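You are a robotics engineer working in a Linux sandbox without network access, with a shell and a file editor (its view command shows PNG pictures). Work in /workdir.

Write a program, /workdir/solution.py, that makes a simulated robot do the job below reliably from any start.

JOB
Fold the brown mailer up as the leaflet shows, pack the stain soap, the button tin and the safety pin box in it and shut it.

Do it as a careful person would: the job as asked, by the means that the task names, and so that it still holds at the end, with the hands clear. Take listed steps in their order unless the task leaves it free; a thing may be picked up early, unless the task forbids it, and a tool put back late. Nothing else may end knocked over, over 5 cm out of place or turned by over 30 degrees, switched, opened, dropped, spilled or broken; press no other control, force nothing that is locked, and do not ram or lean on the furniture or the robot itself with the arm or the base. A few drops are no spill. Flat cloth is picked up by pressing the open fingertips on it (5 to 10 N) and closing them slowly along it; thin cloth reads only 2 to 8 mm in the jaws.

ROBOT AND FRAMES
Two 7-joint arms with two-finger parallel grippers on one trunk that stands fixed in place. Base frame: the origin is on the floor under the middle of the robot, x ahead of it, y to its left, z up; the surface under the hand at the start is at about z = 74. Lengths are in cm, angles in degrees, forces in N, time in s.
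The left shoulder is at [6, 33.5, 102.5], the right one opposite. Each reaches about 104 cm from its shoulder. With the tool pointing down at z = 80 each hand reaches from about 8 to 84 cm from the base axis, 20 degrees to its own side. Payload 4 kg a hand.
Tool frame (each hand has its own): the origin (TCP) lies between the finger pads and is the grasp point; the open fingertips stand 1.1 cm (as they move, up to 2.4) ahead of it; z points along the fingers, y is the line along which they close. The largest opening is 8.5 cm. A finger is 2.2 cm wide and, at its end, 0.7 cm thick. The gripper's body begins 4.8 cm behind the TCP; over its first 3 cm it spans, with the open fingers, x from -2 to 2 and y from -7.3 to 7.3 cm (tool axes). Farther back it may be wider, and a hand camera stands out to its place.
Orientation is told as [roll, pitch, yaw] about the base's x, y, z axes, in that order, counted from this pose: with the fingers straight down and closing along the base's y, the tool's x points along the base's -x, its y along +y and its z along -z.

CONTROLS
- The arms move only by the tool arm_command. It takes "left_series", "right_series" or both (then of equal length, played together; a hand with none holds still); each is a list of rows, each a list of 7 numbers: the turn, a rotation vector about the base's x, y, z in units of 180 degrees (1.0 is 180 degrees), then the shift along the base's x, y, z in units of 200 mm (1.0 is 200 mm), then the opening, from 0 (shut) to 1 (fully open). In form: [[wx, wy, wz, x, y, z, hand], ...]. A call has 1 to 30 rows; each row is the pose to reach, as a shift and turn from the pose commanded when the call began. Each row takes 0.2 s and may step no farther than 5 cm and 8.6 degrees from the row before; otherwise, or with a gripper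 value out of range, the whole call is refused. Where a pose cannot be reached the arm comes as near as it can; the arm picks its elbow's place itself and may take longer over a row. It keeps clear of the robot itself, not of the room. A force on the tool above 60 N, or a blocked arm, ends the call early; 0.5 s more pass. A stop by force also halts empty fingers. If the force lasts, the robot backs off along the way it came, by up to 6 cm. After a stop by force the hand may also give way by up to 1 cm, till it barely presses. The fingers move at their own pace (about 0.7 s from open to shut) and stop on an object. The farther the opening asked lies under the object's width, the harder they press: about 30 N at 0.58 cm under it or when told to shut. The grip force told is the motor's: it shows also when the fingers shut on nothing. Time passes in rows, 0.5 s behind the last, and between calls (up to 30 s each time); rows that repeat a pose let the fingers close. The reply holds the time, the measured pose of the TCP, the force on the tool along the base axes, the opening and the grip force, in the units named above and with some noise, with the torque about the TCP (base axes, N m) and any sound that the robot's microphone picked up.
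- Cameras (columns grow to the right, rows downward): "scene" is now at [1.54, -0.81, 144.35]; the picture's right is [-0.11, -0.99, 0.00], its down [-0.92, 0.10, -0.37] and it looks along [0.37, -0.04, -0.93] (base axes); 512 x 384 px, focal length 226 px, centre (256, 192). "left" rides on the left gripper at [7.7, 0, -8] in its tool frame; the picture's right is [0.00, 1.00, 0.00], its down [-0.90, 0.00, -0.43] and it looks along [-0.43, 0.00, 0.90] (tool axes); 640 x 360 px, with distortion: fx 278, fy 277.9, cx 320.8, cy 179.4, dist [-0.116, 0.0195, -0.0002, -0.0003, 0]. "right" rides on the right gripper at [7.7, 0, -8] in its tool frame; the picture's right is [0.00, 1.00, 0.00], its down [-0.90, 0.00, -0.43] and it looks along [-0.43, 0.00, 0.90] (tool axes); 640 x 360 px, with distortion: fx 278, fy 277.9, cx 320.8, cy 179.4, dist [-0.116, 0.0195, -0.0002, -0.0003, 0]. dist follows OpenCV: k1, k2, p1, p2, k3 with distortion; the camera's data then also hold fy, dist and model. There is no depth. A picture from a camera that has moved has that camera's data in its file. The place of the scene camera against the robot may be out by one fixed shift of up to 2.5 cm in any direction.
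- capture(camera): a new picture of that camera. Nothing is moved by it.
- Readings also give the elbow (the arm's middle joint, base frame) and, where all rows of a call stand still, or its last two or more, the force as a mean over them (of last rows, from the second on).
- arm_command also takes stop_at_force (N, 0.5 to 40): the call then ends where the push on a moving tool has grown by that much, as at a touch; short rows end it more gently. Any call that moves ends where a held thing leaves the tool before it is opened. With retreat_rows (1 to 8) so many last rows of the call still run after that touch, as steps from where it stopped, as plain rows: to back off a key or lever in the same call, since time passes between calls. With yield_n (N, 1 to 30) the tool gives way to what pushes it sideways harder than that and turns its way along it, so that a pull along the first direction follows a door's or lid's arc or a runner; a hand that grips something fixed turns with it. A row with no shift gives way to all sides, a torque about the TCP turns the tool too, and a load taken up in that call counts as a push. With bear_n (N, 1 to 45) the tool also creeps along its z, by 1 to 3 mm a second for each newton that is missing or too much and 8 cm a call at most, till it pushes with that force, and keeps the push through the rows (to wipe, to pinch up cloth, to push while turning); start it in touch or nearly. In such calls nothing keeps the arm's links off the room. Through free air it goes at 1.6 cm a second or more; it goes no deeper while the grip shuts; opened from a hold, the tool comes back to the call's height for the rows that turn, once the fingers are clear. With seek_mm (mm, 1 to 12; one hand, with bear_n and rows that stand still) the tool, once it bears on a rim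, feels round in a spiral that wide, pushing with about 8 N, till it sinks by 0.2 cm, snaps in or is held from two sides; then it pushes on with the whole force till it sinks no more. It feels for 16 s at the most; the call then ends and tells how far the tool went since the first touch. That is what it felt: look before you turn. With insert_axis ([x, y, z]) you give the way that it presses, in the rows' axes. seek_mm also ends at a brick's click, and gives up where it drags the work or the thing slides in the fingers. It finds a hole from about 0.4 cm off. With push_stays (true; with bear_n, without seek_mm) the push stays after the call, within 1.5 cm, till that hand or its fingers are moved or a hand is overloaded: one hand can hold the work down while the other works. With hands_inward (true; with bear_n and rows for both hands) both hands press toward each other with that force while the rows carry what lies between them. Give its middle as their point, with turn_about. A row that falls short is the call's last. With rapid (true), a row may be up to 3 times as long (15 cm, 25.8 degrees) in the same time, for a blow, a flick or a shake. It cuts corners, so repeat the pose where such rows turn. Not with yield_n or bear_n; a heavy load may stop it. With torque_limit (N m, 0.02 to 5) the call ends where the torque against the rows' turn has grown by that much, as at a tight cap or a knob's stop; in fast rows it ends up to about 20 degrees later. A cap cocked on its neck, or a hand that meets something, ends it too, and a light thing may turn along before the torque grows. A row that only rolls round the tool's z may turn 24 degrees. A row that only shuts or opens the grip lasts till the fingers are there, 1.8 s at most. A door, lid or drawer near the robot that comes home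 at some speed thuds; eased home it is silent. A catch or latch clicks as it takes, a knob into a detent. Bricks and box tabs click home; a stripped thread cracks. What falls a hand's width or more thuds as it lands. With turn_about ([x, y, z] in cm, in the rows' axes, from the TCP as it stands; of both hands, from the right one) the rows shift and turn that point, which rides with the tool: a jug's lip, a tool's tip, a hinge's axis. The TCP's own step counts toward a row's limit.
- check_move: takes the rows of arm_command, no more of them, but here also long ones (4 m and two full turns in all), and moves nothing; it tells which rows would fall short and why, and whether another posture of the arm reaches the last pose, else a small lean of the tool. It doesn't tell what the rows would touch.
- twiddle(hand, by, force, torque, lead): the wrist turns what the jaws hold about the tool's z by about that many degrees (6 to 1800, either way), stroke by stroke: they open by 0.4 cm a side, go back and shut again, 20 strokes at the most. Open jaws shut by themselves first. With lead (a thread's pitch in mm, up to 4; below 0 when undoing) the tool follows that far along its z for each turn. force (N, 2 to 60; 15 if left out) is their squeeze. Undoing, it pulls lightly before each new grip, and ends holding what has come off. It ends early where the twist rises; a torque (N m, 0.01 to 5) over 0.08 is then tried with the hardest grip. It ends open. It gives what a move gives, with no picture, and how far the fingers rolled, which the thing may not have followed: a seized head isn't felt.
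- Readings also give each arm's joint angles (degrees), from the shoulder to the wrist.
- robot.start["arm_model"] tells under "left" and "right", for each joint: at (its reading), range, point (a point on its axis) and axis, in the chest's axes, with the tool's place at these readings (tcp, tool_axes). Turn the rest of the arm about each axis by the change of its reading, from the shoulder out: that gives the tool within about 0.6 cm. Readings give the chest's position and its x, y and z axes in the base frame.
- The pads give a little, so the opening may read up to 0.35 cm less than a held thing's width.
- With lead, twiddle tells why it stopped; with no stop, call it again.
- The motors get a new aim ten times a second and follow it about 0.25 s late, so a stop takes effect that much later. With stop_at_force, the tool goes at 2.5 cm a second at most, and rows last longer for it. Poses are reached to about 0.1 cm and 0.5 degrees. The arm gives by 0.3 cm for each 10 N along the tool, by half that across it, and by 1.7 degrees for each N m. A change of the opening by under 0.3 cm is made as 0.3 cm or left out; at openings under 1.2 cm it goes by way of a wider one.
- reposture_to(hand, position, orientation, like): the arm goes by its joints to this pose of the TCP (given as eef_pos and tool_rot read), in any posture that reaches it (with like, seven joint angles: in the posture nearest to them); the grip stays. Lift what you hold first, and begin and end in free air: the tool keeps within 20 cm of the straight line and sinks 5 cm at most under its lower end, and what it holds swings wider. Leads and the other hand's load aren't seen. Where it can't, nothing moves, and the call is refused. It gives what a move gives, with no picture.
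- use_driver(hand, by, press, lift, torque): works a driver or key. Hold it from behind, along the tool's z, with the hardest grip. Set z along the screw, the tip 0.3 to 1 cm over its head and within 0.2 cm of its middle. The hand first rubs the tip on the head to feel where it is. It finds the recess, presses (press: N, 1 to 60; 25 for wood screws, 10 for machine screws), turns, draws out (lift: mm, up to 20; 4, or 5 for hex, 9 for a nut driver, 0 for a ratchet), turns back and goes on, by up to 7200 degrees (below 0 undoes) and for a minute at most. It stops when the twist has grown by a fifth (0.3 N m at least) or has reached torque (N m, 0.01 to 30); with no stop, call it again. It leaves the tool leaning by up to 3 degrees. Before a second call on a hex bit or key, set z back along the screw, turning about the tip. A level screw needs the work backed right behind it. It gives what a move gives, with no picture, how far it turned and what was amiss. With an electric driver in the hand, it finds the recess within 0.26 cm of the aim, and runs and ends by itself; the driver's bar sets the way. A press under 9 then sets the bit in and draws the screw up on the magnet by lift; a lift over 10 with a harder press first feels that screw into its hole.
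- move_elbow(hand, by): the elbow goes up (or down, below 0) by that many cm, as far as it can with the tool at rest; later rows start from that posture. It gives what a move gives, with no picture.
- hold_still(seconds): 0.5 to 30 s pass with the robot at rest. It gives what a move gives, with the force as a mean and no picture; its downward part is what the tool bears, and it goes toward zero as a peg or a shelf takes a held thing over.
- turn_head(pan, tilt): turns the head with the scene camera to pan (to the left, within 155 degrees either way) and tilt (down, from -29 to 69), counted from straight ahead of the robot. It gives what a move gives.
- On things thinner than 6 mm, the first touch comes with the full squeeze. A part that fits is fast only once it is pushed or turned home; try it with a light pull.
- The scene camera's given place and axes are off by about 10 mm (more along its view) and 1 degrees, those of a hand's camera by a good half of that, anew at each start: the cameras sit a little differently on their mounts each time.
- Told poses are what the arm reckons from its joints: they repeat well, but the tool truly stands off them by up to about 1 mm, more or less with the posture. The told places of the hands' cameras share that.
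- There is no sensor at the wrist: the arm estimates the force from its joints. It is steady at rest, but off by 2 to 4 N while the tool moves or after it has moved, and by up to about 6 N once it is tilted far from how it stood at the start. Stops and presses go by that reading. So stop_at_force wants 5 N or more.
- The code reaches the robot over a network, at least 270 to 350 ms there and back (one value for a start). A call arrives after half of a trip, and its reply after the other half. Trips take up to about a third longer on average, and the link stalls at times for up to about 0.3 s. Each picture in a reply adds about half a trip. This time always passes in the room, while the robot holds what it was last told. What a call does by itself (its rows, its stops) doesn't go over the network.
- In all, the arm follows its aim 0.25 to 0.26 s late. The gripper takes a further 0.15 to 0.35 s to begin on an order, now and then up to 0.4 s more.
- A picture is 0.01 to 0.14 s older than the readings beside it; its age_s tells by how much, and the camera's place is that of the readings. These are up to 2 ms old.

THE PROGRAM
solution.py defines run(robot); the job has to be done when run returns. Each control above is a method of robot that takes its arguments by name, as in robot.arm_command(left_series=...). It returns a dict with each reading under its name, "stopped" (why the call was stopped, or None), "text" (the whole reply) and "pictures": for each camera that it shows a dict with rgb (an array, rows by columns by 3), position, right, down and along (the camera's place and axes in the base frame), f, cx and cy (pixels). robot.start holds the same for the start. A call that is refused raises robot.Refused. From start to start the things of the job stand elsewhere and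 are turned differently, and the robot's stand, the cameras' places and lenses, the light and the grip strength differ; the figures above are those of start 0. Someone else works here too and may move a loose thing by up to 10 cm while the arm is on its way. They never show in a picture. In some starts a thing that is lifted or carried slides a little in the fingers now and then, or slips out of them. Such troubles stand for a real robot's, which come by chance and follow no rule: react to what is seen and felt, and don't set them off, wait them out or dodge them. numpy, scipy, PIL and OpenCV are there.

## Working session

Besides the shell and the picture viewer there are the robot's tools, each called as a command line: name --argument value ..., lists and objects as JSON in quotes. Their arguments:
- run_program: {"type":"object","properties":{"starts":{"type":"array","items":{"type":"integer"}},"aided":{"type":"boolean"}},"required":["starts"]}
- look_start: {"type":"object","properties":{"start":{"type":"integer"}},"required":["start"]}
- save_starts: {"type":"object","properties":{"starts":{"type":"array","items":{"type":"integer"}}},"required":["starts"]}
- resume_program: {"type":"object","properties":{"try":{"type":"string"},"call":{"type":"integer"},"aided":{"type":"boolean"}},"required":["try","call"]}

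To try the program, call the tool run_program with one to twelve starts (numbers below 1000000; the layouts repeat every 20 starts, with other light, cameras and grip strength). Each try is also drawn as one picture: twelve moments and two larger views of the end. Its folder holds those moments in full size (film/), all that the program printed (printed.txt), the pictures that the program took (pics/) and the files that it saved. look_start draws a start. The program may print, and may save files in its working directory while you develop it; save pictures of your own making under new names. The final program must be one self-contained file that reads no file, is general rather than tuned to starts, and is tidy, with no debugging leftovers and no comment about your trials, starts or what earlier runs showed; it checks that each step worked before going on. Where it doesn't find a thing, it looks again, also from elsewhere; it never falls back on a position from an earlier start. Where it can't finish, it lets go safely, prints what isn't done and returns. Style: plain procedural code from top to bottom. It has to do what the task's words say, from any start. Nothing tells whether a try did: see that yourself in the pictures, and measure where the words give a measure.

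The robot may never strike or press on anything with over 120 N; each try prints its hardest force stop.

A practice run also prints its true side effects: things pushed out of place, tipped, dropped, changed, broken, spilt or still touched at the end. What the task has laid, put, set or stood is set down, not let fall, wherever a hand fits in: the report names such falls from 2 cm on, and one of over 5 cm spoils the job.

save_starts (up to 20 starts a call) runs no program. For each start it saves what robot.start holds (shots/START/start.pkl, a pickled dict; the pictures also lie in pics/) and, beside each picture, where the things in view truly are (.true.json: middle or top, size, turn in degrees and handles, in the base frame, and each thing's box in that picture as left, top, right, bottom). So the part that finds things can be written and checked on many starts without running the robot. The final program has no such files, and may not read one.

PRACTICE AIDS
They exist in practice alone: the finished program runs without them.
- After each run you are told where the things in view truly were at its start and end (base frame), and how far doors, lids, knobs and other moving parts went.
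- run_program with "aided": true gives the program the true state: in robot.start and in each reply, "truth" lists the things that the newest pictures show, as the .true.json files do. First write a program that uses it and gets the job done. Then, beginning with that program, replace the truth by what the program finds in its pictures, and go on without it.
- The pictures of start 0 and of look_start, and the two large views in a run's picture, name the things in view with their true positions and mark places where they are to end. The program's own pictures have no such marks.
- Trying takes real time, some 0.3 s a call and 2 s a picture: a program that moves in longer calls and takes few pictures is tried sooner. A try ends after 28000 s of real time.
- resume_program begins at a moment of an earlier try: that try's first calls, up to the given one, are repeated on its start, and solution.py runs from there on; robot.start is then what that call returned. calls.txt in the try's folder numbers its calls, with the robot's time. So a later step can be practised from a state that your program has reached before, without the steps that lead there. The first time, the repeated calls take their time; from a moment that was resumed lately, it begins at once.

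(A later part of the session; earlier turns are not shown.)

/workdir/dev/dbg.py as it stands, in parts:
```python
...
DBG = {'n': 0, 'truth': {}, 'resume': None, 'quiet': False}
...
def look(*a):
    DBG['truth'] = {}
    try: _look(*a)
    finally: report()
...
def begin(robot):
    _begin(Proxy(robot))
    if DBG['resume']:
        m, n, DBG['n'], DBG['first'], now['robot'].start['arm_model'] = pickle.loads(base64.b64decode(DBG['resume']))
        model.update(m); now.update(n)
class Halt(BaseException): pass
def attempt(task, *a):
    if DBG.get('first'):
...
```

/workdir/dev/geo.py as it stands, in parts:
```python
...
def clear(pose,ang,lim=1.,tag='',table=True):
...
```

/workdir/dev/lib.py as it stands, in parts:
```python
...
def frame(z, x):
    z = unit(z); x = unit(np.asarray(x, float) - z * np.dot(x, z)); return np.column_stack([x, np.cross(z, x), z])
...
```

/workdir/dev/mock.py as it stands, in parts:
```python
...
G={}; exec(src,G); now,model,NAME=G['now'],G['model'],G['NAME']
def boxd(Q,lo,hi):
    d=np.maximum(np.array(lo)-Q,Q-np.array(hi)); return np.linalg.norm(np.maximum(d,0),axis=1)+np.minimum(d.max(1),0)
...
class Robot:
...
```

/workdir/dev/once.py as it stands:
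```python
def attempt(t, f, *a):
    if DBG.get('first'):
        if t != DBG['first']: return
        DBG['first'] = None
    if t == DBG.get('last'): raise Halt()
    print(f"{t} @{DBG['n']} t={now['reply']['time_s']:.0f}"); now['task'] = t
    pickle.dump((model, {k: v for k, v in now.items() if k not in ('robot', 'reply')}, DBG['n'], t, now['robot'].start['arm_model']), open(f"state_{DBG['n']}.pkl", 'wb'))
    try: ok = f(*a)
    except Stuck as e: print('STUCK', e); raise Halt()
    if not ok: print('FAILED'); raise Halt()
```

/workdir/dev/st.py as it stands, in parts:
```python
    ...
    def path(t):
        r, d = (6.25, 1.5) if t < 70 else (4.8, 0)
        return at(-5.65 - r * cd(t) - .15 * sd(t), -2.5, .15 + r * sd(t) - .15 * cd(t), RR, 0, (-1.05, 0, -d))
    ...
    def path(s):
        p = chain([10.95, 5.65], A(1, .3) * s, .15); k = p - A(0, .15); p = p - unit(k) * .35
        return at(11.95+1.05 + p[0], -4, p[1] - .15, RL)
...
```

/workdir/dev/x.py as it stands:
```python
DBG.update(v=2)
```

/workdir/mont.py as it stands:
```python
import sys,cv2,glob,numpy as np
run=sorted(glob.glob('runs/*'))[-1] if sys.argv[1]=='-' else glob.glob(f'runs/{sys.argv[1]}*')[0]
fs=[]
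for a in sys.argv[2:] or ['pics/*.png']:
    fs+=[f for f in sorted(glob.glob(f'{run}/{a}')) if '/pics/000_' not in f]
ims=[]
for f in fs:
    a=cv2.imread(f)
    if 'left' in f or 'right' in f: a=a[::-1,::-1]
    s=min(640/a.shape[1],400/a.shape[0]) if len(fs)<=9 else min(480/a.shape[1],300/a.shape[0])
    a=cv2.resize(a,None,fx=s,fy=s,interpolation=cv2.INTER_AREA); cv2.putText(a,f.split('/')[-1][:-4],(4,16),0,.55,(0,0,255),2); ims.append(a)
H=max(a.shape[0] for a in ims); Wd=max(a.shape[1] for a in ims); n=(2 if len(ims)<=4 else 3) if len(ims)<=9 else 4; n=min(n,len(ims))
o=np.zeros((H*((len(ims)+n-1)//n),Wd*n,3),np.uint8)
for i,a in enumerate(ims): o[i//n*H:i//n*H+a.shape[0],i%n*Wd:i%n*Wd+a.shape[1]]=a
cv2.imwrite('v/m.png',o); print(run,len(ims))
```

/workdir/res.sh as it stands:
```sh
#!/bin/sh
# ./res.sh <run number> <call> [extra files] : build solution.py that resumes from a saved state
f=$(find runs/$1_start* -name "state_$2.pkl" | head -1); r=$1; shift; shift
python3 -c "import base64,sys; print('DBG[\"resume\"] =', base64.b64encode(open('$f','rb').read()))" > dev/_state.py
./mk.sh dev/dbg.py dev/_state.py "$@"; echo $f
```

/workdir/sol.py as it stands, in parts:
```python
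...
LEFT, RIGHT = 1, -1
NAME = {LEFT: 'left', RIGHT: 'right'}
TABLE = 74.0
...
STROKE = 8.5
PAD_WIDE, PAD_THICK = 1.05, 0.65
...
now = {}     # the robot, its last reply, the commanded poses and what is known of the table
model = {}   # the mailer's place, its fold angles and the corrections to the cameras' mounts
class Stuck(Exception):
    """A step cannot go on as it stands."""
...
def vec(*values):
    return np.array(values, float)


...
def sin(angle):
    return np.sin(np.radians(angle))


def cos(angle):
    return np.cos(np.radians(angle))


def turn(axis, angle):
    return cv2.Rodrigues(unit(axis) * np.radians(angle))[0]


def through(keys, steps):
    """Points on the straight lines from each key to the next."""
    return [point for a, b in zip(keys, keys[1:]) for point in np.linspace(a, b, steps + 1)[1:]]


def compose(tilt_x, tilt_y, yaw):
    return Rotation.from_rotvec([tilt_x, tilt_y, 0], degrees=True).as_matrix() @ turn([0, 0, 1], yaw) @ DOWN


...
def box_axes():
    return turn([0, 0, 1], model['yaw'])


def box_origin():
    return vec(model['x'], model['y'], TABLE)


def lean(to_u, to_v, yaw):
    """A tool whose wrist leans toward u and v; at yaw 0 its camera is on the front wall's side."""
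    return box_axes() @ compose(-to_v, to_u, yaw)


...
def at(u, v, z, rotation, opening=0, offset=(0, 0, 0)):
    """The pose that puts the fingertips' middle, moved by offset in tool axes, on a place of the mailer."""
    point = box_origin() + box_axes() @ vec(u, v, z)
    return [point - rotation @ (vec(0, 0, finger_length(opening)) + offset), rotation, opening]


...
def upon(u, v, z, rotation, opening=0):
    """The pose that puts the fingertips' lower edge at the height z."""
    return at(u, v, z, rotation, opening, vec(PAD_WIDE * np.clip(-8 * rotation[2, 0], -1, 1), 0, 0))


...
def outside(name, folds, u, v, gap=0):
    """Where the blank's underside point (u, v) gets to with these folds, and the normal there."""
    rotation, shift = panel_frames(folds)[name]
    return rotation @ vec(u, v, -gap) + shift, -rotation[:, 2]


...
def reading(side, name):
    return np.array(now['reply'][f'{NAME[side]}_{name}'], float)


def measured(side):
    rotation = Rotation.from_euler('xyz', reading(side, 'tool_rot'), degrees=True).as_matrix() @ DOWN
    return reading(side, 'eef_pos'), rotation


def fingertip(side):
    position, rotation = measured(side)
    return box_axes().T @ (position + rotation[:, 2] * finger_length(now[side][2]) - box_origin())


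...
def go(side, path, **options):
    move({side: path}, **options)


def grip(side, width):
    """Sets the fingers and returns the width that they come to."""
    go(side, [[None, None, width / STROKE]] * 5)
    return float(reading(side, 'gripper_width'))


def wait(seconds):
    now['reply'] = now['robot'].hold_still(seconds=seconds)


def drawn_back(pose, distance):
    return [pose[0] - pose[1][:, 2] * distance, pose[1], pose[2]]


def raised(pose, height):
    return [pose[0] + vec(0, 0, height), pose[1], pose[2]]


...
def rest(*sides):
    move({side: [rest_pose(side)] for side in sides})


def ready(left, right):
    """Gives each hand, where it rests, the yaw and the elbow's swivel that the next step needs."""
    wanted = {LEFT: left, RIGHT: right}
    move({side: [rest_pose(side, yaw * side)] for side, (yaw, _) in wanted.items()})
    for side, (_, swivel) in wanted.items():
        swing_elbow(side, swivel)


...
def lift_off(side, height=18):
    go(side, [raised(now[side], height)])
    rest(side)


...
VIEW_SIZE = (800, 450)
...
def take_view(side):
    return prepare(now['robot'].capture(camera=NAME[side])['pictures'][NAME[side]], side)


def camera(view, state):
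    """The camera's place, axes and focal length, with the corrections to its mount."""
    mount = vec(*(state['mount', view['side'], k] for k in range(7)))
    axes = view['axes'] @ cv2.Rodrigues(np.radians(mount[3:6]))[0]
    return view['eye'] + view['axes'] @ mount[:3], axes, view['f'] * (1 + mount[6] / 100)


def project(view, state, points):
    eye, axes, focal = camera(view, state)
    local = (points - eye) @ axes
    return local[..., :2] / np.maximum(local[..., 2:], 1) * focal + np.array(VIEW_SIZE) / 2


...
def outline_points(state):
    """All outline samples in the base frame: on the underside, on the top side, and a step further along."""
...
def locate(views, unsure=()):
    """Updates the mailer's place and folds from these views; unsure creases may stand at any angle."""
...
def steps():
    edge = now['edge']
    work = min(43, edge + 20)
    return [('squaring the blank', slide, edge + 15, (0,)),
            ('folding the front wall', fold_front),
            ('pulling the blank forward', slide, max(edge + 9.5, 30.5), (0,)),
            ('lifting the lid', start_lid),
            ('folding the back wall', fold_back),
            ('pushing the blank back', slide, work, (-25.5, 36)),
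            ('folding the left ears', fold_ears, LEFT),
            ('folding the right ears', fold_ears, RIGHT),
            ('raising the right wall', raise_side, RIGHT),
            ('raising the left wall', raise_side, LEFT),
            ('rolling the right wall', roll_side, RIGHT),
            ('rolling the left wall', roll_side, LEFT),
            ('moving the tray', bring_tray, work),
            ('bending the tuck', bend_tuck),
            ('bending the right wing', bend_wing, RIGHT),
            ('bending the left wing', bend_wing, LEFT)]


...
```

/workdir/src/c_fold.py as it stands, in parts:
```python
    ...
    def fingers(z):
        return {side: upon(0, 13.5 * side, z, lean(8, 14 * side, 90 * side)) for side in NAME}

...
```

```bash
cd /workdir && tail -5 runs/072_start2/printed.txt; tail -4 runs/072_start2/calls.txt; ls runs/072_start2; ls shots/2 shots/2/pics; python3 -c "
import json
for t in json.load(open('shots/2/pics/000_right.true.json')) if isinstance(json.load(open('shots/2/pics/000_right.true.json')),list) else json.load(open('shots/2/pics/000_right.true.json'))['things']: 
    if 'mailer ' not in t['name']: print(t)
"; python3 mont.py 072 '553_left*' '554_right*'; cat dev/mock.py
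```

```text
    493 r[-5.75 -4.02  3.13]F[ 2 -1 -1]  box[-0.1  0.1]-0
    494 r[-5.76 -5.73 15.06]F[ 1 -1 -1] 
    495 r[  0.02 -22.03  19.77]F[ 1 -1 -1] 
  [497] 42.5 10.2 1.9 err -0.00 -0.15 0.9 sh0.95 lw=89(77) | F89 lw77
end @497 t=1224
494 1222.4 s arm_command
495 1224.4 s arm_command
496 1224.7 s capture
497 1225.2 s capture
calls.txt
film
film.png
pics
printed.txt
solution.py
state_423.pkl
state_438.pkl
state_459.pkl
state_477.pkl
shots/2:
pics
start.pkl

shots/2/pics:
000_left.json
000_left.png
000_left.true.json
000_right.json
000_right.png
000_right.true.json
000_scene.json
000_scene.png
000_scene.true.json
{'name': 'brown mailer', 'centre': [46.0, 11.9, 74.1], 'size': [18.6, 11.3, 0.3], 'yaw': -116.0, 'tilt': 0, 'foot_top_z': [74.0, 74.3], 'box': [603, 23, 650, 111]}
{'name': 'stain soap', 'centre': [47.5, -25.9, 75.7], 'size': [6.2, 3.8, 1.7], 'yaw': -120.0, 'tilt': 0, 'foot_top_z': [74.9, 76.6], 'box': [359, 35, 432, 101]}
{'name': 'button tin', 'centre': [40.1, -20.8, 75.7], 'size': [4.8, 4.8, 1.7], 'yaw': -124.0, 'tilt': 0, 'foot_top_z': [74.9, 76.6], 'box': [426, -22, 483, 19]}
{'name': 'safety pin box', 'centre': [54.6, -30.7, 75.7], 'size': [5.6, 3.4, 1.6], 'yaw': -129.0, 'tilt': 0, 'foot_top_z': [74.9, 76.5], 'box': [318, 106, 376, 162]}
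{'name': 'goods board', 'centre': [47.5, -25.9, 74.4], 'size': [14.0, 28.0, 0.9], 'yaw': -124.0, 'tilt': 0, 'foot_top_z': [74.0, 74.9], 'box': [269, -25, 537, 196]}
import sys,pickle,re,numpy as np,cv2,collections
from scipy.spatial.transform import Rotation as Rot
sys.path.insert(0,'/workdir')
from dev.kin import fkj,track
np.set_printoptions(precision=1,suppress=True,linewidth=200)
L=pickle.load(open('/workdir/dev/lay.pkl','rb'))
src=open('/workdir/sol.py').read()
G={}; exec(src,G); now,model,NAME=G['now'],G['model'],G['NAME']
def boxd(Q,lo,hi):
    d=np.maximum(np.array(lo)-Q,Q-np.array(hi)); return np.linalg.norm(np.maximum(d,0),axis=1)+np.minimum(d.max(1),0)
def hand_pts(o):
    w=o*4.25; s=2.37-G['finger_length'](o); ky=np.interp(o,[0,.5,1],[6.3,6.8,7]); ks=np.interp(o,[0,.5,1],[8.7,10,11.2]); P=[]
    for a in(1,-1):
        for b in(1,-1):
            P+=[(a*1.05,b*(w+.65),s),(a*1.25,b*(w+3.05),s+4.9),(a*1.9,b*ky,ks)]
            P+=[(9.7,a*1.7,12.35+b*1.65),(-5.5,a*2.5,12.5+b*1.85),(7.8,a*4.7,17.7+b*1.7)]
    P+=[(4.7*np.cos(t),4.7*np.sin(t),z) for t in np.arange(8)*np.pi/4 for z in(17,22,27,33)]
    P=np.array(P); P[:,2]=2.37-P[:,2]; return P
def hand_d(X,p,R,o,fingers=True):
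    Q=(X-p)@R; Q[:,2]=2.37-Q[:,2]; w=o*4.25; r=np.hypot(Q[:,0],Q[:,1]); ky=np.interp(o,[0,.5,1],[6.3,6.8,7]); ks=np.interp(o,[0,.5,1],[8.7,10,11.2])
    cyl=lambda rad,a,b:(lambda d:np.linalg.norm(np.maximum(d,0),axis=1)+np.minimum(d.max(1),0))(np.c_[r-rad,np.maximum(a-Q[:,2],Q[:,2]-b)])
    D={'knuckle':boxd(Q,(-1.9,-ky,ks-.8),(1.9,ky,ks+1)),'body':cyl(3.8,10.4,16),'cam':boxd(Q,(3,-1.7,10.7),(9.7,1.7,14)),'box':boxd(Q,(-5.5,-2.5,10.7),(-3,2.5,14.4)),'bar':boxd(Q,(3,-4.7,16),(7.8,4.7,19.5)),'wrist':cyl(4.7,16,36)}
    if fingers: D['finger']=boxd(Q,(-1.25,-w-3,3.5),(1.25,w+3,7.5))
    k=min(D,key=lambda k:D[k].min()); return D[k].min(),k,D[k].argmin()
class Robot:
    class Refused(Exception): pass
    def __init__(s,n):
        s.start=pickle.load(open(f'/workdir/shots/{n}/start.pkl','rb')); s.l=L[n]; s.rows=0; s.calls=0
        s.q={h:np.array(s.start[h+'_joint angles']) for h in NAME.values()}
        s.c={h:[np.array(s.start[h+'_eef_pos']),Rot.from_euler('xyz',s.start[h+'_tool_rot'],degrees=True).as_matrix()@G['DOWN'],1] for h in s.q}
        s.P={h:fkj(h,s.q[h])[2] for h in s.q}; s.w=collections.defaultdict(dict); s.cloud=None
    def note(s,k,v,info=''):
        d=s.w[now['task']]
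        if k not in d or v<d[k][0]: d[k]=(v,info)
    def reply(s):
        r={'stopped':None,'text':'','chest position':[0,0,102.49]}
        for h,(p,R,o) in s.c.items():
            r.update({h+'_eef_pos':p,h+'_tool_rot':Rot.from_matrix(R@G['DOWN']).as_euler('xyz',degrees=True),h+'_gripper_width':max(o*8.5,.3),h+'_wrist_force':[0,0,0],h+'_joint angles':s.q[h],h+'_gripper_force':0})
        return r
    def check(s,h):
        q=s.q[h]; P=s.P[h]; p,R,o=s.c[h]; E,Y=s.l['E'],s.l['Yr']; H=h[0].upper()
        t=G['box_axes']().T@(p+R[:,2]*2.3-G['box_origin']()); i=f"tip{t.round(0)} q{q.round(0)}"
        s.note(H+'q7',(175-abs(q[6]))/2,i); s.note(H+'q6lo',q[5]/3,i); s.note(H+'q6hi',(117-q[5])/2,i); s.note(H+'q4',min(145-q[3],q[3]-15)/1.5,i); s.note(H+'q2',(126-abs(q[1]))/2,i); s.note(H+'q135',(175-abs(q[[0,2,4]]).max())/2,i)
        s.note(H+'ik',3 if np.linalg.norm(fkj(h,q)[0]-p)<.3 else -9,i)
        X=hand_pts(o)@R.T+p; A=np.vstack([np.linspace(P[3],P[5],6)]); 
        def room(X):
            lf=np.maximum((E+35.3+np.clip(X[:,2]-74,0,28)*.43-X[:,0])*.92,np.maximum(Y+73-X[:,1],X[:,2]-102))
            g=s.l['T']; b=g.get('goods board') or dict(centre=g['stain soap']['centre'],yaw=g['button tin']['yaw'])
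            Q=(X-[*b['centre'][:2],74])@G['turn']([0,0,1],b['yaw'])
            return {'leaflet':lf,'basket':np.maximum(Y+96-X[:,1],X[:,2]-84),'backwall':E+52-X[:,0],'leftwall':Y+121-X[:,1],'rightwall':X[:,1]-Y+34,'shelf':np.maximum(148-X[:,2],E+17-X[:,0]),
                    **({'board':np.minimum(boxd(Q,(-7,-14,0),(7,14,.9)),boxd(Q,(-3.3,-11.5,0),(3.3,11.5,2.6)))+1} if 'pack' not in now['task'] else {})}
        for k,d in room(X).items(): s.note(H+k,d.min(),i)
        for k,d in room(A).items(): s.note(H+'arm'+k,d.min()-6.5,i)
        s.note(H+'armtable',A[:,2].min()-74-6.5,i)
        g='left' if h=='right' else 'right'
        d,k,_=hand_d(X,*s.c[g]); s.note('hands',d,H+' to '+k+' '+i)
        B=np.linspace(s.P[g][3],s.P[g][5],6); s.note('arms',np.linalg.norm(A[:,None]-B,axis=2).min()-11,i); s.note('armhand',np.linalg.norm(X[:,None]-B,axis=2).min()-5.5,i)
        key=tuple(model.values())
        if s.cloud is None or s.cloud[0]!=key: s.cloud=key,G['outline_points'](model)[0],[n for n in G['PANELS'] for _ in G['SAMPLES'][n][0]]
        d,k,j=hand_d(s.cloud[1],p,R,o,False); s.note(H+'card',d+1.5,f'{k}-{s.cloud[2][j]} '+i)
    def arm_command(s,left_series=None,right_series=None,**kw):
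        ser={h:x for h,x in(('left',left_series),('right',right_series)) if x}; c0={h:list(s.c[h]) for h in ser}; s.calls+=1
        assert len({len(x) for x in ser.values()})==1
        for k in range(len(next(iter(ser.values())))):
            s.rows+=1
            for h,x in ser.items():
                r=np.array(x[k]); p=c0[h][0]+r[3:6]*20; R=Rot.from_rotvec(r[:3]*np.pi).as_matrix()@c0[h][1]
                assert np.linalg.norm(p-s.c[h][0])<5 and np.degrees(Rot.from_matrix(R@s.c[h][1].T).magnitude())<8.6
                s.c[h]=[p,R,r[6]]; s.q[h],s.P[h]=track(h,s.q[h],p,R)
            if k%2 or k==len(x)-1:
                for h in ser: s.check(h)
        return s.reply()
    def reposture_to(s,hand,position,orientation,like):
        s.note(hand[0].upper()+'swing',(75-abs(np.array(like)-s.q[hand]).max())/5,f'{s.q[hand].round()}->{np.round(like)}')
        s.q[hand],s.P[hand]=track(hand,like,*s.c[hand][:2]); s.check(hand); return s.reply()
    def hold_still(s,seconds): return s.reply()
    def move_elbow(s,**k): return s.reply()
def trial(n):
    r=Robot(n); l=L[n]; T=l['T']; b=T['brown mailer']
    def find_blank(v): model.update(x=b['centre'][0],y=b['centre'][1],yaw=b['yaw']+90)
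    def map_table(v):
        X,Y=np.meshgrid(G['MAP_X']-l['E'],G['MAP_Y']-l['Yr'],indexing='ij'); g=T.get('goods board') or dict(centre=T['stain soap']['centre'],yaw=T['button tin']['yaw'])
        Q=np.stack([X+l['E']-g['centre'][0],Y+l['Yr']-g['centre'][1],X*0],2)@G['turn']([0,0,1],g['yaw'])
        free=(X<50)&(Y>0)&(Y<96)&~((X>35)&(Y>73))&~((abs(Q[...,0])<7)&(abs(Q[...,1])<14))
        now['edge']=l['E']; now['room']=cv2.distanceTransform(free.astype(np.uint8),cv2.DIST_L2,5)/2
    def look(*a):
        X=G['outline_points'](model)[0]; r.note('room',G['sample'](now['room'],G['map_cells'](X[X[:,2]<78])[None]).min()+1,f"{model['x']:.0f} {model['y']:.1f}")
    def feel_edge(side,rotation,crease,outward,radius):
        beside=lambda d,z:G['at'](*(crease+outward*(d+1.05)),z,rotation)
        G['go'](side,[beside(radius+.9,14),beside(radius+.9,0)])
        return lambda a,b,d=0:beside((radius-b)*G['cos'](a),max(0,(radius-b)*G['sin'](a)-d))
    G.update(find_blank=find_blank,map_table=map_table,look=look,feel_edge=feel_edge,take_view=lambda s:None,prepare=lambda *a:None,fit=lambda *a:(dict(model),1),locate=lambda *a:True)
    exec(open('/workdir/dev/mock_more.py').read(),dict(G=G,r=r,T=T,np=np,now=now,model=model))
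    G['run'](r); return n,dict(r.w),r.rows,r.calls
if __name__=='__main__':
    from multiprocessing import Pool
    ns=[int(a) for a in sys.argv[2:]] or range(20); res=Pool(2).map(trial,ns); print('rows',res[0][2:])
    for task in max((r[1] for r in res),key=len):
        if not re.search(sys.argv[1],task): continue
        bad=collections.defaultdict(list)
        for n,w,_,_ in res:
            for k,(v,i) in w.get(task,{}).items():
                if v<2: bad[k].append((round(v,1),n,i))
        for k,b in bad.items(): b.sort(); print(f'{task[:22]:22} {k} {b[0][0]} #{b[0][1]} x{len(b)} {re.sub(r"[.] *| +"," ",b[0][2])}')Traceback (most recent call last):
  File "/workdir/mont.py", line 12, in <module>
    H=max(a.shape[0] for a in ims); Wd=max(a.shape[1] for a in ims); n=(2 if len(ims)<=4 else 3) if len(ims)<=9 else 4; n=min(n,len(ims))
ValueError: max() iterable argument is empty
```

View /workdir/v/m.png

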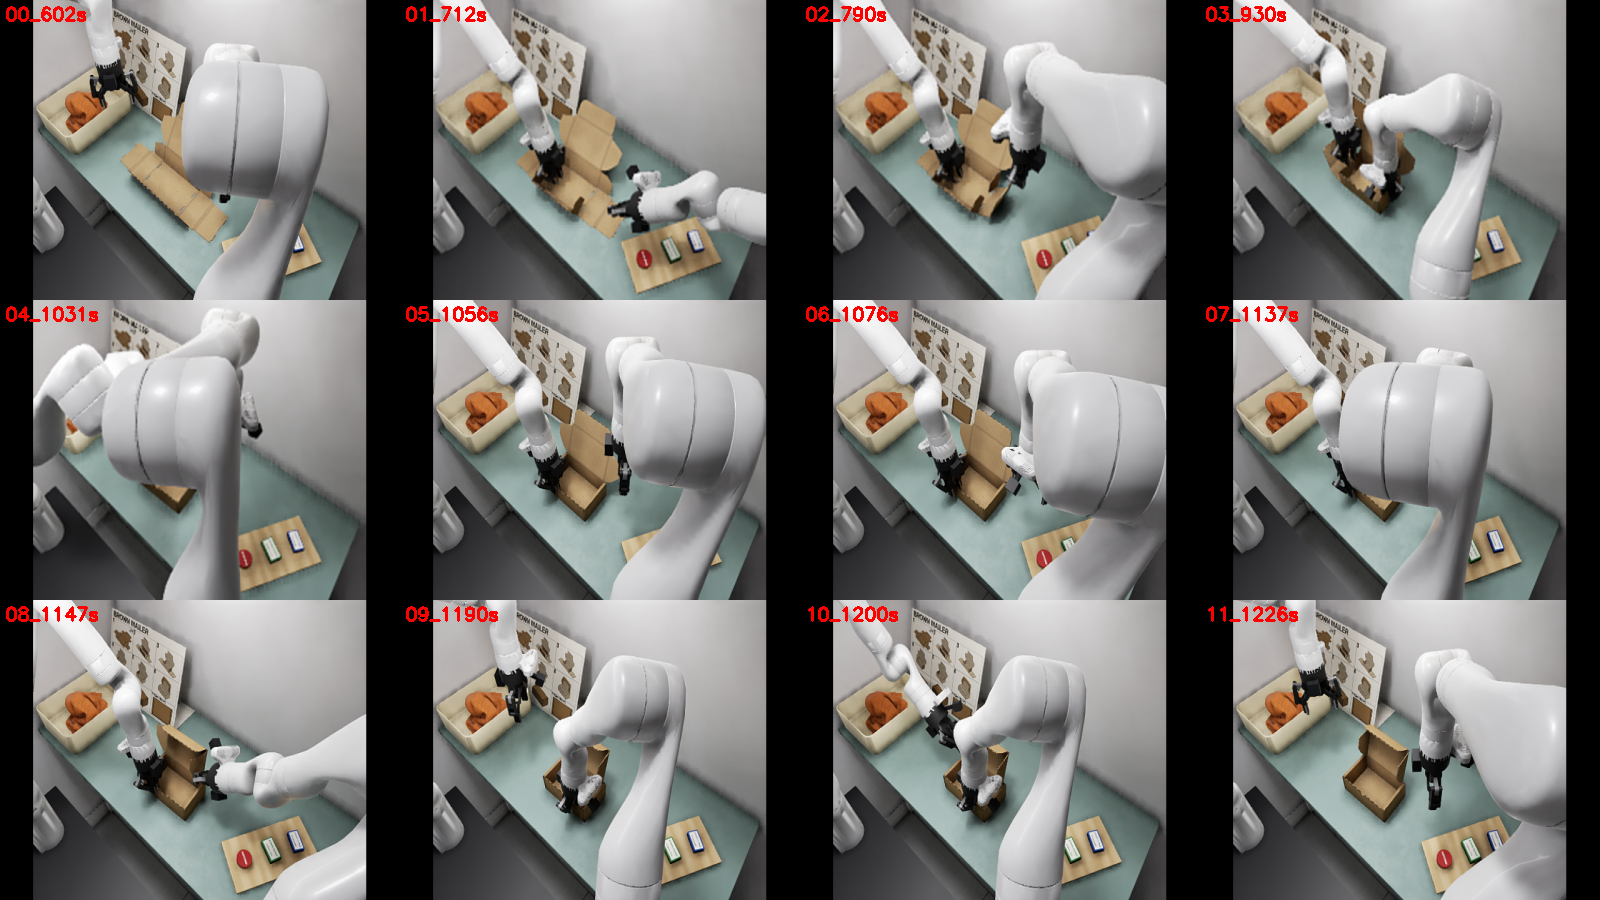

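```bash
cd /workdir && cat > src/d_pack.py <<'EOF'


# ---------------------------------------------------------------- the goods

GOODS = {'stain soap': (6.2, 3.8, 1.7), 'button tin': (4.8, 4.8, 1.7), 'safety pin box': (5.6, 3.4, 1.6)}
COMPASS = np.array([(cos(angle), sin(angle)) for angle in range(0, 360, 15)])
SLANT = 18


def is_round(name):
    return GOODS[name][0] == GOODS[name][1]


def good_corners(name, place):
    """The upper and lower rim of a thing at a place, which is the x, y and z of its foot and its yaw."""
    length, width, height = GOODS[name]
    rim = COMPASS if is_round(name) else np.array([(1, 1), (1, -1), (-1, -1), (-1, 1)])
    points = np.array([(a * length / 2, b * width / 2, z) for a, b in rim for z in (0, height)])
    return points @ turn([0, 0, 1], place[3]).T + place[:3]


def good_outlines(name, view):
    """The hulls of the largest patches that have this thing's colour."""
    red, blue = view['tint'][..., 0], view['tint'][..., 2]
    colour = {'stain soap': (red < -.08) & (blue < -.25), 'button tin': (red > .5) & (blue > -.35),
              'safety pin box': (red < .05) & (blue > .16)}[name]
    mask = (colour & (view['rgb'].max(axis=2) > 22)).astype(np.uint8)
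    mask = cv2.morphologyEx(mask, cv2.MORPH_OPEN, np.ones((2, 2)), anchor=(0, 0))
    count, labels = cv2.connectedComponents(cv2.dilate(mask, np.ones((5, 5))))
    sizes = np.bincount(labels[mask > 0], minlength=count)
    return [cv2.convexHull(np.argwhere((labels == k) & (mask > 0))[:, ::-1].astype(np.int32))[:, 0].astype(float)
            for k in np.argsort(-sizes)[:4] if sizes[k] > 40]


def fit_good(name, sightings, guess):
    """The place whose silhouettes match these pairs of view and hull, and the misfit left, in cm."""
    def misfit(place):
        gaps = []
        for view, hull in sightings:
            pixels = project(view, model, good_corners(name, place))
            scale = np.linalg.norm(place[:3] - view['eye']) / view['f']
            gaps += list(((pixels @ COMPASS.T).max(axis=0) - (hull @ COMPASS.T).max(axis=0)) * scale)
        return np.r_[gaps, .3 * (place[2] - TABLE - .5), 1e-3 * (place[3] - guess[3])]

    found = least_squares(misfit, guess, loss='soft_l1', f_scale=.15, x_scale=(1, 1, 1, 10), ftol=1e-4)
    return found.x, np.sqrt(np.mean(found.fun ** 2))


def spot_good(name, view):
    """Finds a thing in one view. Returns its place and the sighting, or None twice."""
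    eye, axes, focal = camera(view, model)
    best, least = (None, None), .35
    for hull in good_outlines(name, view):
        rays = np.c_[(hull - np.array(VIEW_SIZE) / 2) / focal, np.ones(len(hull))] @ axes.T
        ground = eye[:2] + rays[:, :2] * (TABLE + 1.7 - eye[2]) / np.minimum(rays[:, 2:], -.05)
        middle, (across, along), angle = cv2.minAreaRect(ground.astype(np.float32))
        if 3 < max(across, along) < 12:
            for yaw in (angle, angle + 90):
                place, misfit = fit_good(name, [(view, hull)], vec(*middle, TABLE + .5, yaw))
                if misfit < least and -2 < place[2] - TABLE < 8:
                    best, least = (place, (view, hull)), misfit
    return best


def on_mailer(points):
    """Points of the base frame in the mailer's frame."""
    return (points - box_origin()) @ box_axes()


def is_inside(place):
    return bool(np.all(abs(on_mailer(place[:3])[:2]) < (5.6, 8.6)))


def find_good(name):
    """Looks for a thing on the table and in the mailer, from one viewpoint after another."""
    for x, y, yaw in ((15, -30, 0), (14, 0, 0), (13, -18, 0), (27, -30, -180), (15, -45, 0), (15, -20, -90)):
        go(RIGHT, [[vec(now['edge'] + x, model['y'] + y, TABLE + 27), compose(0, 0, yaw), 1]])
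        place, _ = spot_good(name, take_view(RIGHT))
        if place is not None:
            return place
    raise Stuck(f'the {name} is not to be seen')


# ---------------------------------------------------------------- packing

# Balls that cover the hand: their middles in tool axes, and their radii.
HAND = np.array([(8, 0, -10, 2.5), (5.5, 2.5, -15.5, 3), (5.5, -2.5, -15.5, 3), (-3, 0, -10.5, 3), (0, 0, -24, 5),
                 (0, 5, -8, 2.2), (0, -5, -8, 2.2), (0, 4.2, -3, 1.5), (0, -4.2, -3, 1.5)])
RIGHT_SHOULDER = vec(6, -33.5, 102.5)


def grasp_pose(name, place, yaw):
    """The fingertips around a thing, down on what it lies on; the tool slants toward its camera."""
    rotation = turn([0, 0, 1], yaw) @ compose(0, -SLANT, 0)
    return upon(*on_mailer(place[:3]), rotation, (GOODS[name][1] + 2) / STROKE)


def grasp_yaw(name, place):
    """Of the yaws that close across a thing's width, the one that leaves the hand and the arm most room."""
    card = outline_points(model)[0]

    def room(yaw):
        margins = [(yaw + 275) / 8, (55 - yaw) / 8]
        for distance in (0, 4, 8, 13):
            position, rotation, _ = drawn_back(grasp_pose(name, place, yaw), distance)
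            balls, wrist = position + HAND[:, :3] @ rotation.T, position - 31 * rotation[:, 2]
            reach = np.linalg.norm(wrist - RIGHT_SHOULDER)
            margins += [*(np.linalg.norm(balls[:, None] - card, axis=2).min(axis=1) - HAND[:, 3]),
                        *(now['edge'] + 51 - balls[:, 0] - HAND[:, 3]), now['edge'] + 45 - wrist[0], reach - 27, 72 - reach]
        return min(*margins, 3) - abs(yaw) / 400

    step = 15 if is_round(name) else 180
    return max(np.arange(place[3] % step - 360, 60, step), key=room)


def close_in(name, place):
    """Comes down toward a thing until a far and a near view agree on it. Returns the pose to grasp it."""
    for _ in range(4):
        yaw, sightings = grasp_yaw(name, place), []
        high = raised(now[RIGHT], max(0, 22 - fingertip(RIGHT)[2]))
        far = drawn_back(grasp_pose(name, place, yaw), 13)
        go(RIGHT, [high, [raised(far, 10)[0], far[1], 1]])
        for distance, tolerance in ((13, 3), (5, 1.2)):
            go(RIGHT, [drawn_back(grasp_pose(name, place, yaw), distance)[:2] + [1]])
            seen, sighting = spot_good(name, take_view(RIGHT))
            if seen is None:
                raise Stuck(f'the {name} is out of sight')
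            slew = 0 if is_round(name) else (seen[3] - yaw + 90) % 180 - 90
            moved = np.linalg.norm(seen[:2] - place[:2]) > tolerance or abs(slew) > 8 * tolerance
            place, yaw = seen, yaw + slew
            if moved:
                break
            sightings.append(sighting)
        else:
            place, _ = fit_good(name, sightings, place)
            return grasp_pose(name, place, yaw)
    raise Stuck(f'the {name} does not stay in one place')


def check_grip(name):
    if not -.5 < reading(RIGHT, 'gripper_width') - GOODS[name][1] < .4:
        raise Stuck(f'the {name} is not in the fingers')


def carry(name, path, **options):
    go(RIGHT, path, loaded=True, **options)
    check_grip(name)


def pick(name, place):
    """Feels for what a thing lies on, grips it just above that and lifts it clear of its neighbours."""
    pose = close_in(name, place)
    go(RIGHT, [drawn_back(pose, 3)] * 3)
    go(RIGHT, [drawn_back(pose, -1)], speed=.3, stop_at_force=9)
    if (pose[0] - now[RIGHT][0]) @ pose[1][:, 2] > 1:
        raise Stuck('the fingers came down on something')
    go(RIGHT, [drawn_back(now[RIGHT], .5)] * 2)
    grip(RIGHT, 0)
    check_grip(name)
    carry(name, [raised(now[RIGHT], 3)], speed=1.5)


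def in_lane(v, z, opening=0):
    """The slanted tool on its line down into the mailer, which passes under the open lid's flaps."""
    return upon(1 - z * np.tan(np.radians(SLANT)), v, z, lean(-SLANT, 0, 0), opening)


def put(name, lane):
    """Carries the held thing low to the front of the mailer, lifts it over the wall and sets it down."""
    slanted, width = lean(-SLANT, 0, 0), GOODS[name][1]
    u, v, _ = fingertip(RIGHT)
    if abs(v) > 9 or u > -7:
        carry(name, [[at(u, min(v, -23), 4.6, now[RIGHT][1])[0], None, 0], at(-12, -23, 4.6, slanted)], speed=3)
    carry(name, [at(-12, lane, 4.6, slanted)], speed=3)
    if not locate([take_view(LEFT), take_view(RIGHT)]):
        print('no locate')
    carry(name, [at(-12, lane, 9.5, slanted), in_lane(lane, 9.5), in_lane(lane, 3.5)], speed=3)
    carry(name, [in_lane(lane, -.2)], speed=.3, stop_at_force=7)
    print('landed', fingertip(RIGHT))
    grip(RIGHT, width + .7)
    go(RIGHT, [drawn_back(now[RIGHT], 9)])


def look_inside(name):
    """Finds the mailer and a thing in it. Returns the thing's corners in the mailer's frame."""
    go(RIGHT, [in_lane(0, 12, 1)])
    view = take_view(RIGHT)
    locate([take_view(LEFT), view])
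    place, _ = spot_good(name, view)
    if place is None or not is_inside(place):
        raise Stuck(f'the {name} is not in the mailer')
    return on_mailer(good_corners(name, place))


def nudge(corners, side):
    """Pushes a thing along the floor to one end of the mailer, with the shut fingers."""
    u, reach = corners[:, 0].mean(), corners[:, 1] * side

    def beside(gap, z):
        return upon(u - z * np.tan(np.radians(SLANT)), (reach.min() - PAD_THICK - gap) * side, z, lean(-SLANT, 0, 0))

    way = 7.2 - reach.max()
    go(RIGHT, [beside(.7, 9)] * 3 + [beside(.7, .55)], speed=3)
    go(RIGHT, [beside(-way, .55)] * 2 + [beside(.5 - way, .55)], speed=.5)
    go(RIGHT, [beside(.5 - way, 9)])


def pack(name, lane, side):
    """Sets a thing down in the mailer at v = lane and, unless side is 0, pushes it on to that end."""
    ready((230, 5), (0, 15))
    place = find_good(name)
    if not is_inside(place):
        pick(name, place)
        put(name, lane)
    corners = look_inside(name)
    if side and (corners[:, 1] * side).max() < 6.8:
        nudge(corners, side)
        corners = look_inside(name)
    rest(RIGHT)
    look()
    return not side or (corners[:, 1] * side).max() > 6.5


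# ---------------------------------------------------------------- shutting

def lid_point(name, lid, tuck, u, gap=0):
    return outside(name, {'back': 90.5, 'lid': lid, 'tuck': tuck}, u, 0, gap)[0]


def hold_tray():
    """Presses on the left wall's top with both fingertips, clear of the lid's way."""
    def above(v, z):
        return at(-2.2, v, z, lean(0, 20, 270), .45)

    go(LEFT, [above(14, 19), above(10.4, 11)] + [above(9.85, 7.8)] * 3)
    go(LEFT, [above(9.85, 5.9)] * 3, speed=.4)


def crease_lid():
    """Pushes the lid most of the way over from behind, after which it rests half shut."""
    upright = lean(0, 0, -270)

    def pushing(lid, gap=0):
        return at(*(lid_point('lid', lid, 0, 21.4, gap) + vec(PAD_THICK, 0, 0)), upright)

    start = model['lid'] - 4
    u = lid_point('lid', start, 0, 22.9, 3)[0]
    go(RIGHT, [at(u, -20, 22, upright), at(u, 0, 21, upright), pushing(start, 2.5)]
       + [pushing(lid) for lid in np.arange(start, 72, 2)] + [pushing(72)] * 2
       + [pushing(lid) for lid in range(70, 30, -8)] + [pushing(34, 3)])


def clasping_lid(lid, tuck, upright=0, height=0):
    """One fingertip on the lid's back and the other on the tuck's face; upright turns the tool to the vertical."""
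    back = lid_point('lid', lid, tuck, 18.4)
    span = back - lid_point('tuck', lid, tuck, 26.2)
    tilt = np.degrees(np.arctan2(-span[2], span[0])) * (1 - upright)
    width = np.linalg.norm(span) * (1 - upright) + 6 * upright
    middle = back - vec(cos(tilt), 0, -sin(tilt)) * width / 2
    return at(*(middle + vec(0, 0, height)), lean(tilt, 0, -270), width / STROKE)


def shut():
    ready((270, 10), (-270, 15))
    hold_tray()
    if model['lid'] < 30:
        crease_lid()
    else:
        go(RIGHT, [at(-3, -10, 22, lean(0, 0, -270))])
    go(RIGHT, [clasping_lid(46, 70, 0, 6)] + [clasping_lid(46, 70, 0, 3)] * 2)
    go(RIGHT, [clasping_lid(46, 70), clasping_lid(48, 74)], speed=1)
    keys = (48, 74), (55, 120), (62, 122), (68, 118)
    for leg in zip(keys, keys[1:]):
        go(RIGHT, [clasping_lid(*key) for key in through(leg, 8)] + [clasping_lid(*leg[1])])
        if reading(RIGHT, 'wrist_force')[2] > 12:
            raise Stuck('the lid jams')
    go(RIGHT, [clasping_lid(68 + 5 * share, 118, share) for share in np.linspace(0, 1, 9)])
    go(RIGHT, [clasping_lid(lid, 118, 1) for lid in range(73, 93)])
    wait(8)
    lift_off(RIGHT, 14)
    go(LEFT, [drawn_back(now[LEFT], 10)])
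    rest(LEFT)
    model.update({'lid': 89, 'tuck': 90, ('wing', LEFT): 90, ('wing', RIGHT): 90})
    look('lid')
    return model['lid'] > 82
EOF
python3 - <<'EOF'
from dev.ed import *
sub(E,"""            ('bending the left wing', bend_wing, LEFT)]""","""            ('bending the left wing', bend_wing, LEFT),
            ('packing the stain soap', pack, 'stain soap', -2.6, RIGHT),
            ('packing the button tin', pack, 'button tin', 2.2, LEFT),
            ('packing the safety pin box', pack, 'safety pin box', -.5, 0),
            ('shutting the lid', shut)]""")
import pickle
m,n,c,t,a=pickle.load(open('runs/072_start2/state_477.pkl','rb'))
m.update({'x':42.5,'y':10.2,'yaw':1.9,('wing',1):80}); print({k:round(float(v),1) for k,v in m.items() if k[0]!='mount'}, list(n))
pickle.dump((m,n,497,'packing the stain soap',a),open('runs/072_start2/state_497.pkl','wb'))
EOF
cat >> dev/dbg.py <<'EOF'
_spot = spot_good
def spot_good(name, view):
    p, s = _spot(name, view); t = DBG['truth'].get(name)
    if p is None: print(f"   [{DBG['n']}] {name}: none", t and t['centre'])
    else: print(f"   [{DBG['n']}] {name}: {p} mis {fit_good(name, [s], p)[1]:.2f}" + (f" err {p[:3] - [*t['centre'][:2], t['foot_top_z'][0]]} {(p[3] - t['yaw'] + 90) % 180 - 90:.0f} tilt {t['tilt']}" if t else '') + (f" box {on_mailer(p[:3])}" if is_inside(p) else ''))
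    return p, s
EOF
python3 - <<'EOF'
s=open('/workdir/dev/dbg.py').read()
s=s.replace("        model.update(m); now.update(n)\n","        model.update(m); now.update(n)\n        for h in NAME: now[h] = [*measured(h), n[h][2]] if np.linalg.norm(measured(h)[0] - n[h][0]) > .5 else n[h]\n")
open('/workdir/dev/dbg.py','w').write(s)
EOF
echo "DBG.update(v=0)" > dev/x.py; ./res.sh 072 497 dev/once.py dev/x.py
cat > dev/mock_more.py <<'EOF'
_P={n:np.array([*T[n]['centre'][:2],74.9,T[n]['yaw']]) for n in G['GOODS']}
def _spot(name,view): return _P[name].copy(),None
_put=G['put']
def _p(name,lane):
    _put(name,lane); _P[name]=np.r_[G['box_origin']()+G['box_axes']()@[1,lane,.3],model['yaw']]
_nudge=G['nudge']
def _n(c,side):
    _nudge(c,side); n=now['task'][12:]; _P[n][:3]+=G['box_axes']()@[0,side*(7.2-(c[:,1]*side).max()),0]
_go=G['go']
def _g(side,path,**k):
    if 'stop_at_force' in k: path=[G['drawn_back'](path[-1],.7)]
    _go(side,path,**k)
G.update(spot_good=_spot,fit_good=lambda n,s,p:(p,0),check_grip=lambda n:None,put=_p,nudge=_n,go=_g)
EOF
export OMP_NUM_THREADS=1; python3 -c "
import pickle
L=pickle.load(open('dev/lay.pkl','rb'))
for n in range(20):
    l=L[n]; print(n,l['E'],l['Yr'],[(k[:6],*l['T'][k]['centre'][:2],l['T'][k]['yaw']) for k in ('stain soap','button tin','safety pin box') if k in l['T']])
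"; time python3 dev/mock.py 'pack|shut' 2>&1 | tail -60
```

```text
{'floor': 0.0, 'front': 90.7, 'back': 88.8, 'lid': -16.9, 'tuck': 71.9, ('front ear', 1): 90.0, ('back ear', 1): 89.0, ('wing', 1): 80.0, ('outer', 1): 89.1, ('top', 1): 88.5, ('inner', 1): 92.0, ('front ear', -1): 89.8, ('back ear', -1): 89.3, ('wing', -1): 84.4, ('outer', -1): 92.9, ('top', -1): 87.9, ('inner', -1): 92.0, 'x': 42.5, 'y': 10.2, 'yaw': 1.9} ['task', 1, -1, ('cast', 1), ('cast', -1), 'edge', 'room']
runs/072_start2/state_497.pkl
0 20.5 -39.75 [('stain ', 37.2, -19.4, -80.0), ('button', 28.2, -20.4, -84.0), ('safety', 45.6, -18.4, -89.0)]
1 26.25 -34.75 [('stain ', 42.1, -16.6, -78.0), ('button', 33.2, -17.9, -82.0), ('safety', 50.6, -15.5, -87.0)]
2 25.5 -45.75 [('stain ', 47.5, -25.9, -120.0), ('button', 40.1, -20.8, -124.0), ('safety', 54.6, -30.7, -129.0)]
3 26.5 -40.5 [('stain ', 51.9, -18.0, 92.0), ('button', 60.9, -18.3, 88.0), ('safety', 43.4, -17.7, 83.0)]
4 20.5 -40.5 [('stain ', 49.2, -18.9, -93.0), ('button', 40.3, -17.9, -97.0), ('safety', 57.6, -19.9, -102.0)]
5 26.25 -40.75 [('stain ', 47.7, -18.2, -99.0), ('button', 38.9, -16.2, -103.0), ('safety', 56.0, -20.1, -108.0)]
6 26.0 -31.25 [('stain ', 42.0, -6.6, 100.0), ('button', 50.9, -5.6, 96.0), ('safety', 33.5, -7.5, 91.0)]
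7 24.0 -50.0 [('stain ', 40.6, -32.3, 13.0), ('button', 42.0, -41.2, 9.0), ('safety', 39.3, -23.9, 4.0)]
8 24.75 -35.0 [('stain ', 46.8, -16.3, 23.0), ('button', 49.7, -24.8, 19.0), ('safety', 44.0, -8.2, 14.0)]
9 25.25 -50.5 [('stain ', 47.1, -29.6, -117.0), ('button', 39.4, -25.0, -121.0), ('safety', 54.4, -33.9, -126.0)]
10 24.25 -35.25 [('stain ', 48.4, -17.4, 22.0), ('button', 51.1, -25.9, 18.0), ('safety', 45.8, -9.3, 13.0)]
11 25.0 -35.25 [('stain ', 52.4, -13.6, -68.0), ('button', 43.8, -16.4, -72.0), ('safety', 60.4, -11.0, -77.0)]
12 25.5 -39.75 [('stain ', 47.8, -19.1, 65.0), ('button', 55.7, -23.4, 61.0), ('safety', 40.4, -15.1, 56.0)]
13 24.25 -35.25 [('stain ', 55.7, -14.7, 86.0), ('button', 64.6, -16.0, 82.0), ('safety', 47.3, -13.4, 77.0)]
14 24.5 -30.25 [('stain ', 54.5, -9.3, 109.0), ('button', 63.1, -7.0, 105.0), ('safety', 46.2, -11.5, 100.0)]
15 25.25 -45.5 [('stain ', 50.4, -28.5, -97.0), ('button', 41.5, -26.8, -101.0), ('safety', 58.7, -30.2, -106.0)]
16 25.25 -36.0 [('stain ', 49.7, -17.3, 83.0), ('button', 58.6, -19.0, 79.0), ('safety', 41.4, -15.7, 74.0)]
17 20.75 -40.0 [('stain ', 48.6, -22.1, -103.0), ('button', 40.0, -19.4, -107.0), ('safety', 56.7, -24.6, -112.0)]
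18 20.0 -39.75 [('stain ', 45.0, -23.5, -14.0), ('button', 42.2, -32.1, -18.0), ('safety', 47.6, -15.4, -23.0)]
19 19.5 -39.5 [('stain ', 39.7, -19.0, 82.0), ('button', 48.5, -20.9, 78.0), ('safety', 31.4, -17.2, 73.0)]
packing the stain soap: the fingers came down on something
packing the stain soap: the fingers came down on something
Not done, from packing the stain soap on: it failed three times
packing the stain soap: the fingers came down on something
packing the stain soap: the fingers came down on something
packing the stain soap: the fingers came down on something
Not done, from packing the stain soap on: it failed three times
packing the stain soap: the fingers came down on something
packing the stain soap: the fingers came down on something
packing the stain soap: the fingers came down on something
Not done, from packing the stain soap on: it failed three times
packing the stain soap: the fingers came down on something
packing the stain soap: the fingers came down on something
packing the stain soap: the fingers came down on something
Not done, from packing the stain soap on: it failed three times
landed [ 1.8 -2.6  0.8]
landed [1.8 2.2 0.8]
landed [ 1.8 -0.5  0.8]
landed [ 1.6 -2.6  1.5]
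landed [1.6 2.2 1.5]
landed [ 1.6 -0.5  1.5]
packing the stain soap: the fingers came down on something
packing the stain soap: the fingers came down on something
packing the stain soap: the fingers came down on something
Not done, from packing the stain soap on: it failed three times
packing the stain soap: the fingers came down on something
packing the stain soap: the fingers came down on something
packing the stain soap: the fingers came down on something
Not done, from packing the stain soap on: it failed three times
packing the stain soap: the fingers came down on something
packing the stain soap: the fingers came down on something
packing the stain soap: the fingers came down on something
Not done, from packing the stain soap on: it failed three times
packing the stain soap: the fingers came down on something
packing the stain soap: the fingers came down on something
packing the stain soap: the fingers came down on something
Not done, from packing the stain soap on: it failed three times
packing the stain soap: the fingers came down on something
packing the stain soap: the fingers came down on something
packing the stain soap: the fingers came down on something
Not done, from packing the stain soap on: it failed three times
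packing the stain soap: the fingers came down on something
packing the stain soap: the fingers came down on something
packing the stain soap: the fingers came down on something
Not done, from packing the stain soap on: it failed three times
packing the stain soap: the fingers came down on something
packing the stain soap: the fingers came down on something
packing the stain soap: the fingers came down on something
Not done, from packing the stain soap on: it failed three times
rows (3289, 310)
packing the stain soap Rq4 0.8 #4 x2 tip[-12 -23 5 ] q[ 45 25 -17 144 83 23 39 ]
packing the stain soap Rswing 1.6 #0 x19 [ -14 61 -102 100 59 96 89 ]->[ 5 22 -36 100 14 62 135 ]
packing the stain soap Rq7 -0.1 #8 x2 tip[ 1 -31 23 ] q[ -9 7 -34 114 6 42 175 ]
packing the stain soap Rq6lo 1.8 #8 x1 tip[ 4 -30 4 ] q[ 17 32 -6 126 34 5 148 ]
packing the stain soap Lswing 1.7 #19 x1 [ 40 11 45 114 -9 58 -40 ]->[-17 11 -21 112 5 58 -57 ]
packing the button tin Rq4 0.8 #4 x3 tip[-12 -23 5 ] q[ 45 25 -17 144 83 23 39 ]
packing the button tin Rq6lo 1.2 #3 x1 tip[-12 -23 5 ] q[ 74 26 27 143 44 4 86 ]
packing the safety pin Rq4 0.7 #4 x2 tip[-12 -23 5 ] q[ 49 24 -11 144 83 20 40 ]
shutting the lid       Rq7 -8.5 #0 x4 tip[-2 0 8 ] q[ 59 39 -11 100 46 42 -192 ]
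shutting the lid       Rcard 0.8 #0 x4 knuckle-tuck tip[-2 0 12 ] q[ 36 44 -30 80 23 62 -160 ]
real	2m36.891s
user	4m43.265s
sys	0m0.372s
```

```bash
cd /workdir && python3 - <<'EOF'
s=open('dev/mock.py').read()
s=s.replace("    r=Robot(n); l=L[n]","    G.update(G0); r=Robot(n); l=L[n]").replace("def boxd(","G0=dict(G)\ndef boxd(",1)
s=s.replace("    G['run'](r); return","""    if os.environ.get('FROM'):
        def steps():
            S=G0['steps'](); i=[k for k,t in enumerate(S) if t[0].startswith(os.environ['FROM'])][0]
            model.update(dict.fromkeys(G['PANELS'],90),lid=-12,tuck=72,floor=0,yaw=0,x=min(43,now['edge']+20)); model['wing',1]=model['wing',-1]=82
            model['y']=G['best_place'](model['x'],(-14,30)); G['rest'](1,-1); G['ready']((125,-5),(-270,15)); r.w.clear(); return S[i:]
        G['steps']=steps
    G['run'](r); return""").replace("import sys,","import os,sys,",1)
open('dev/mock.py','w').write(s)
EOF
echo "DBG.update(v=0,last='shutting the lid')" > dev/x.py; ./res.sh 072 497 dev/once.py dev/x.py
```

```text
runs/072_start2/state_497.pkl
```

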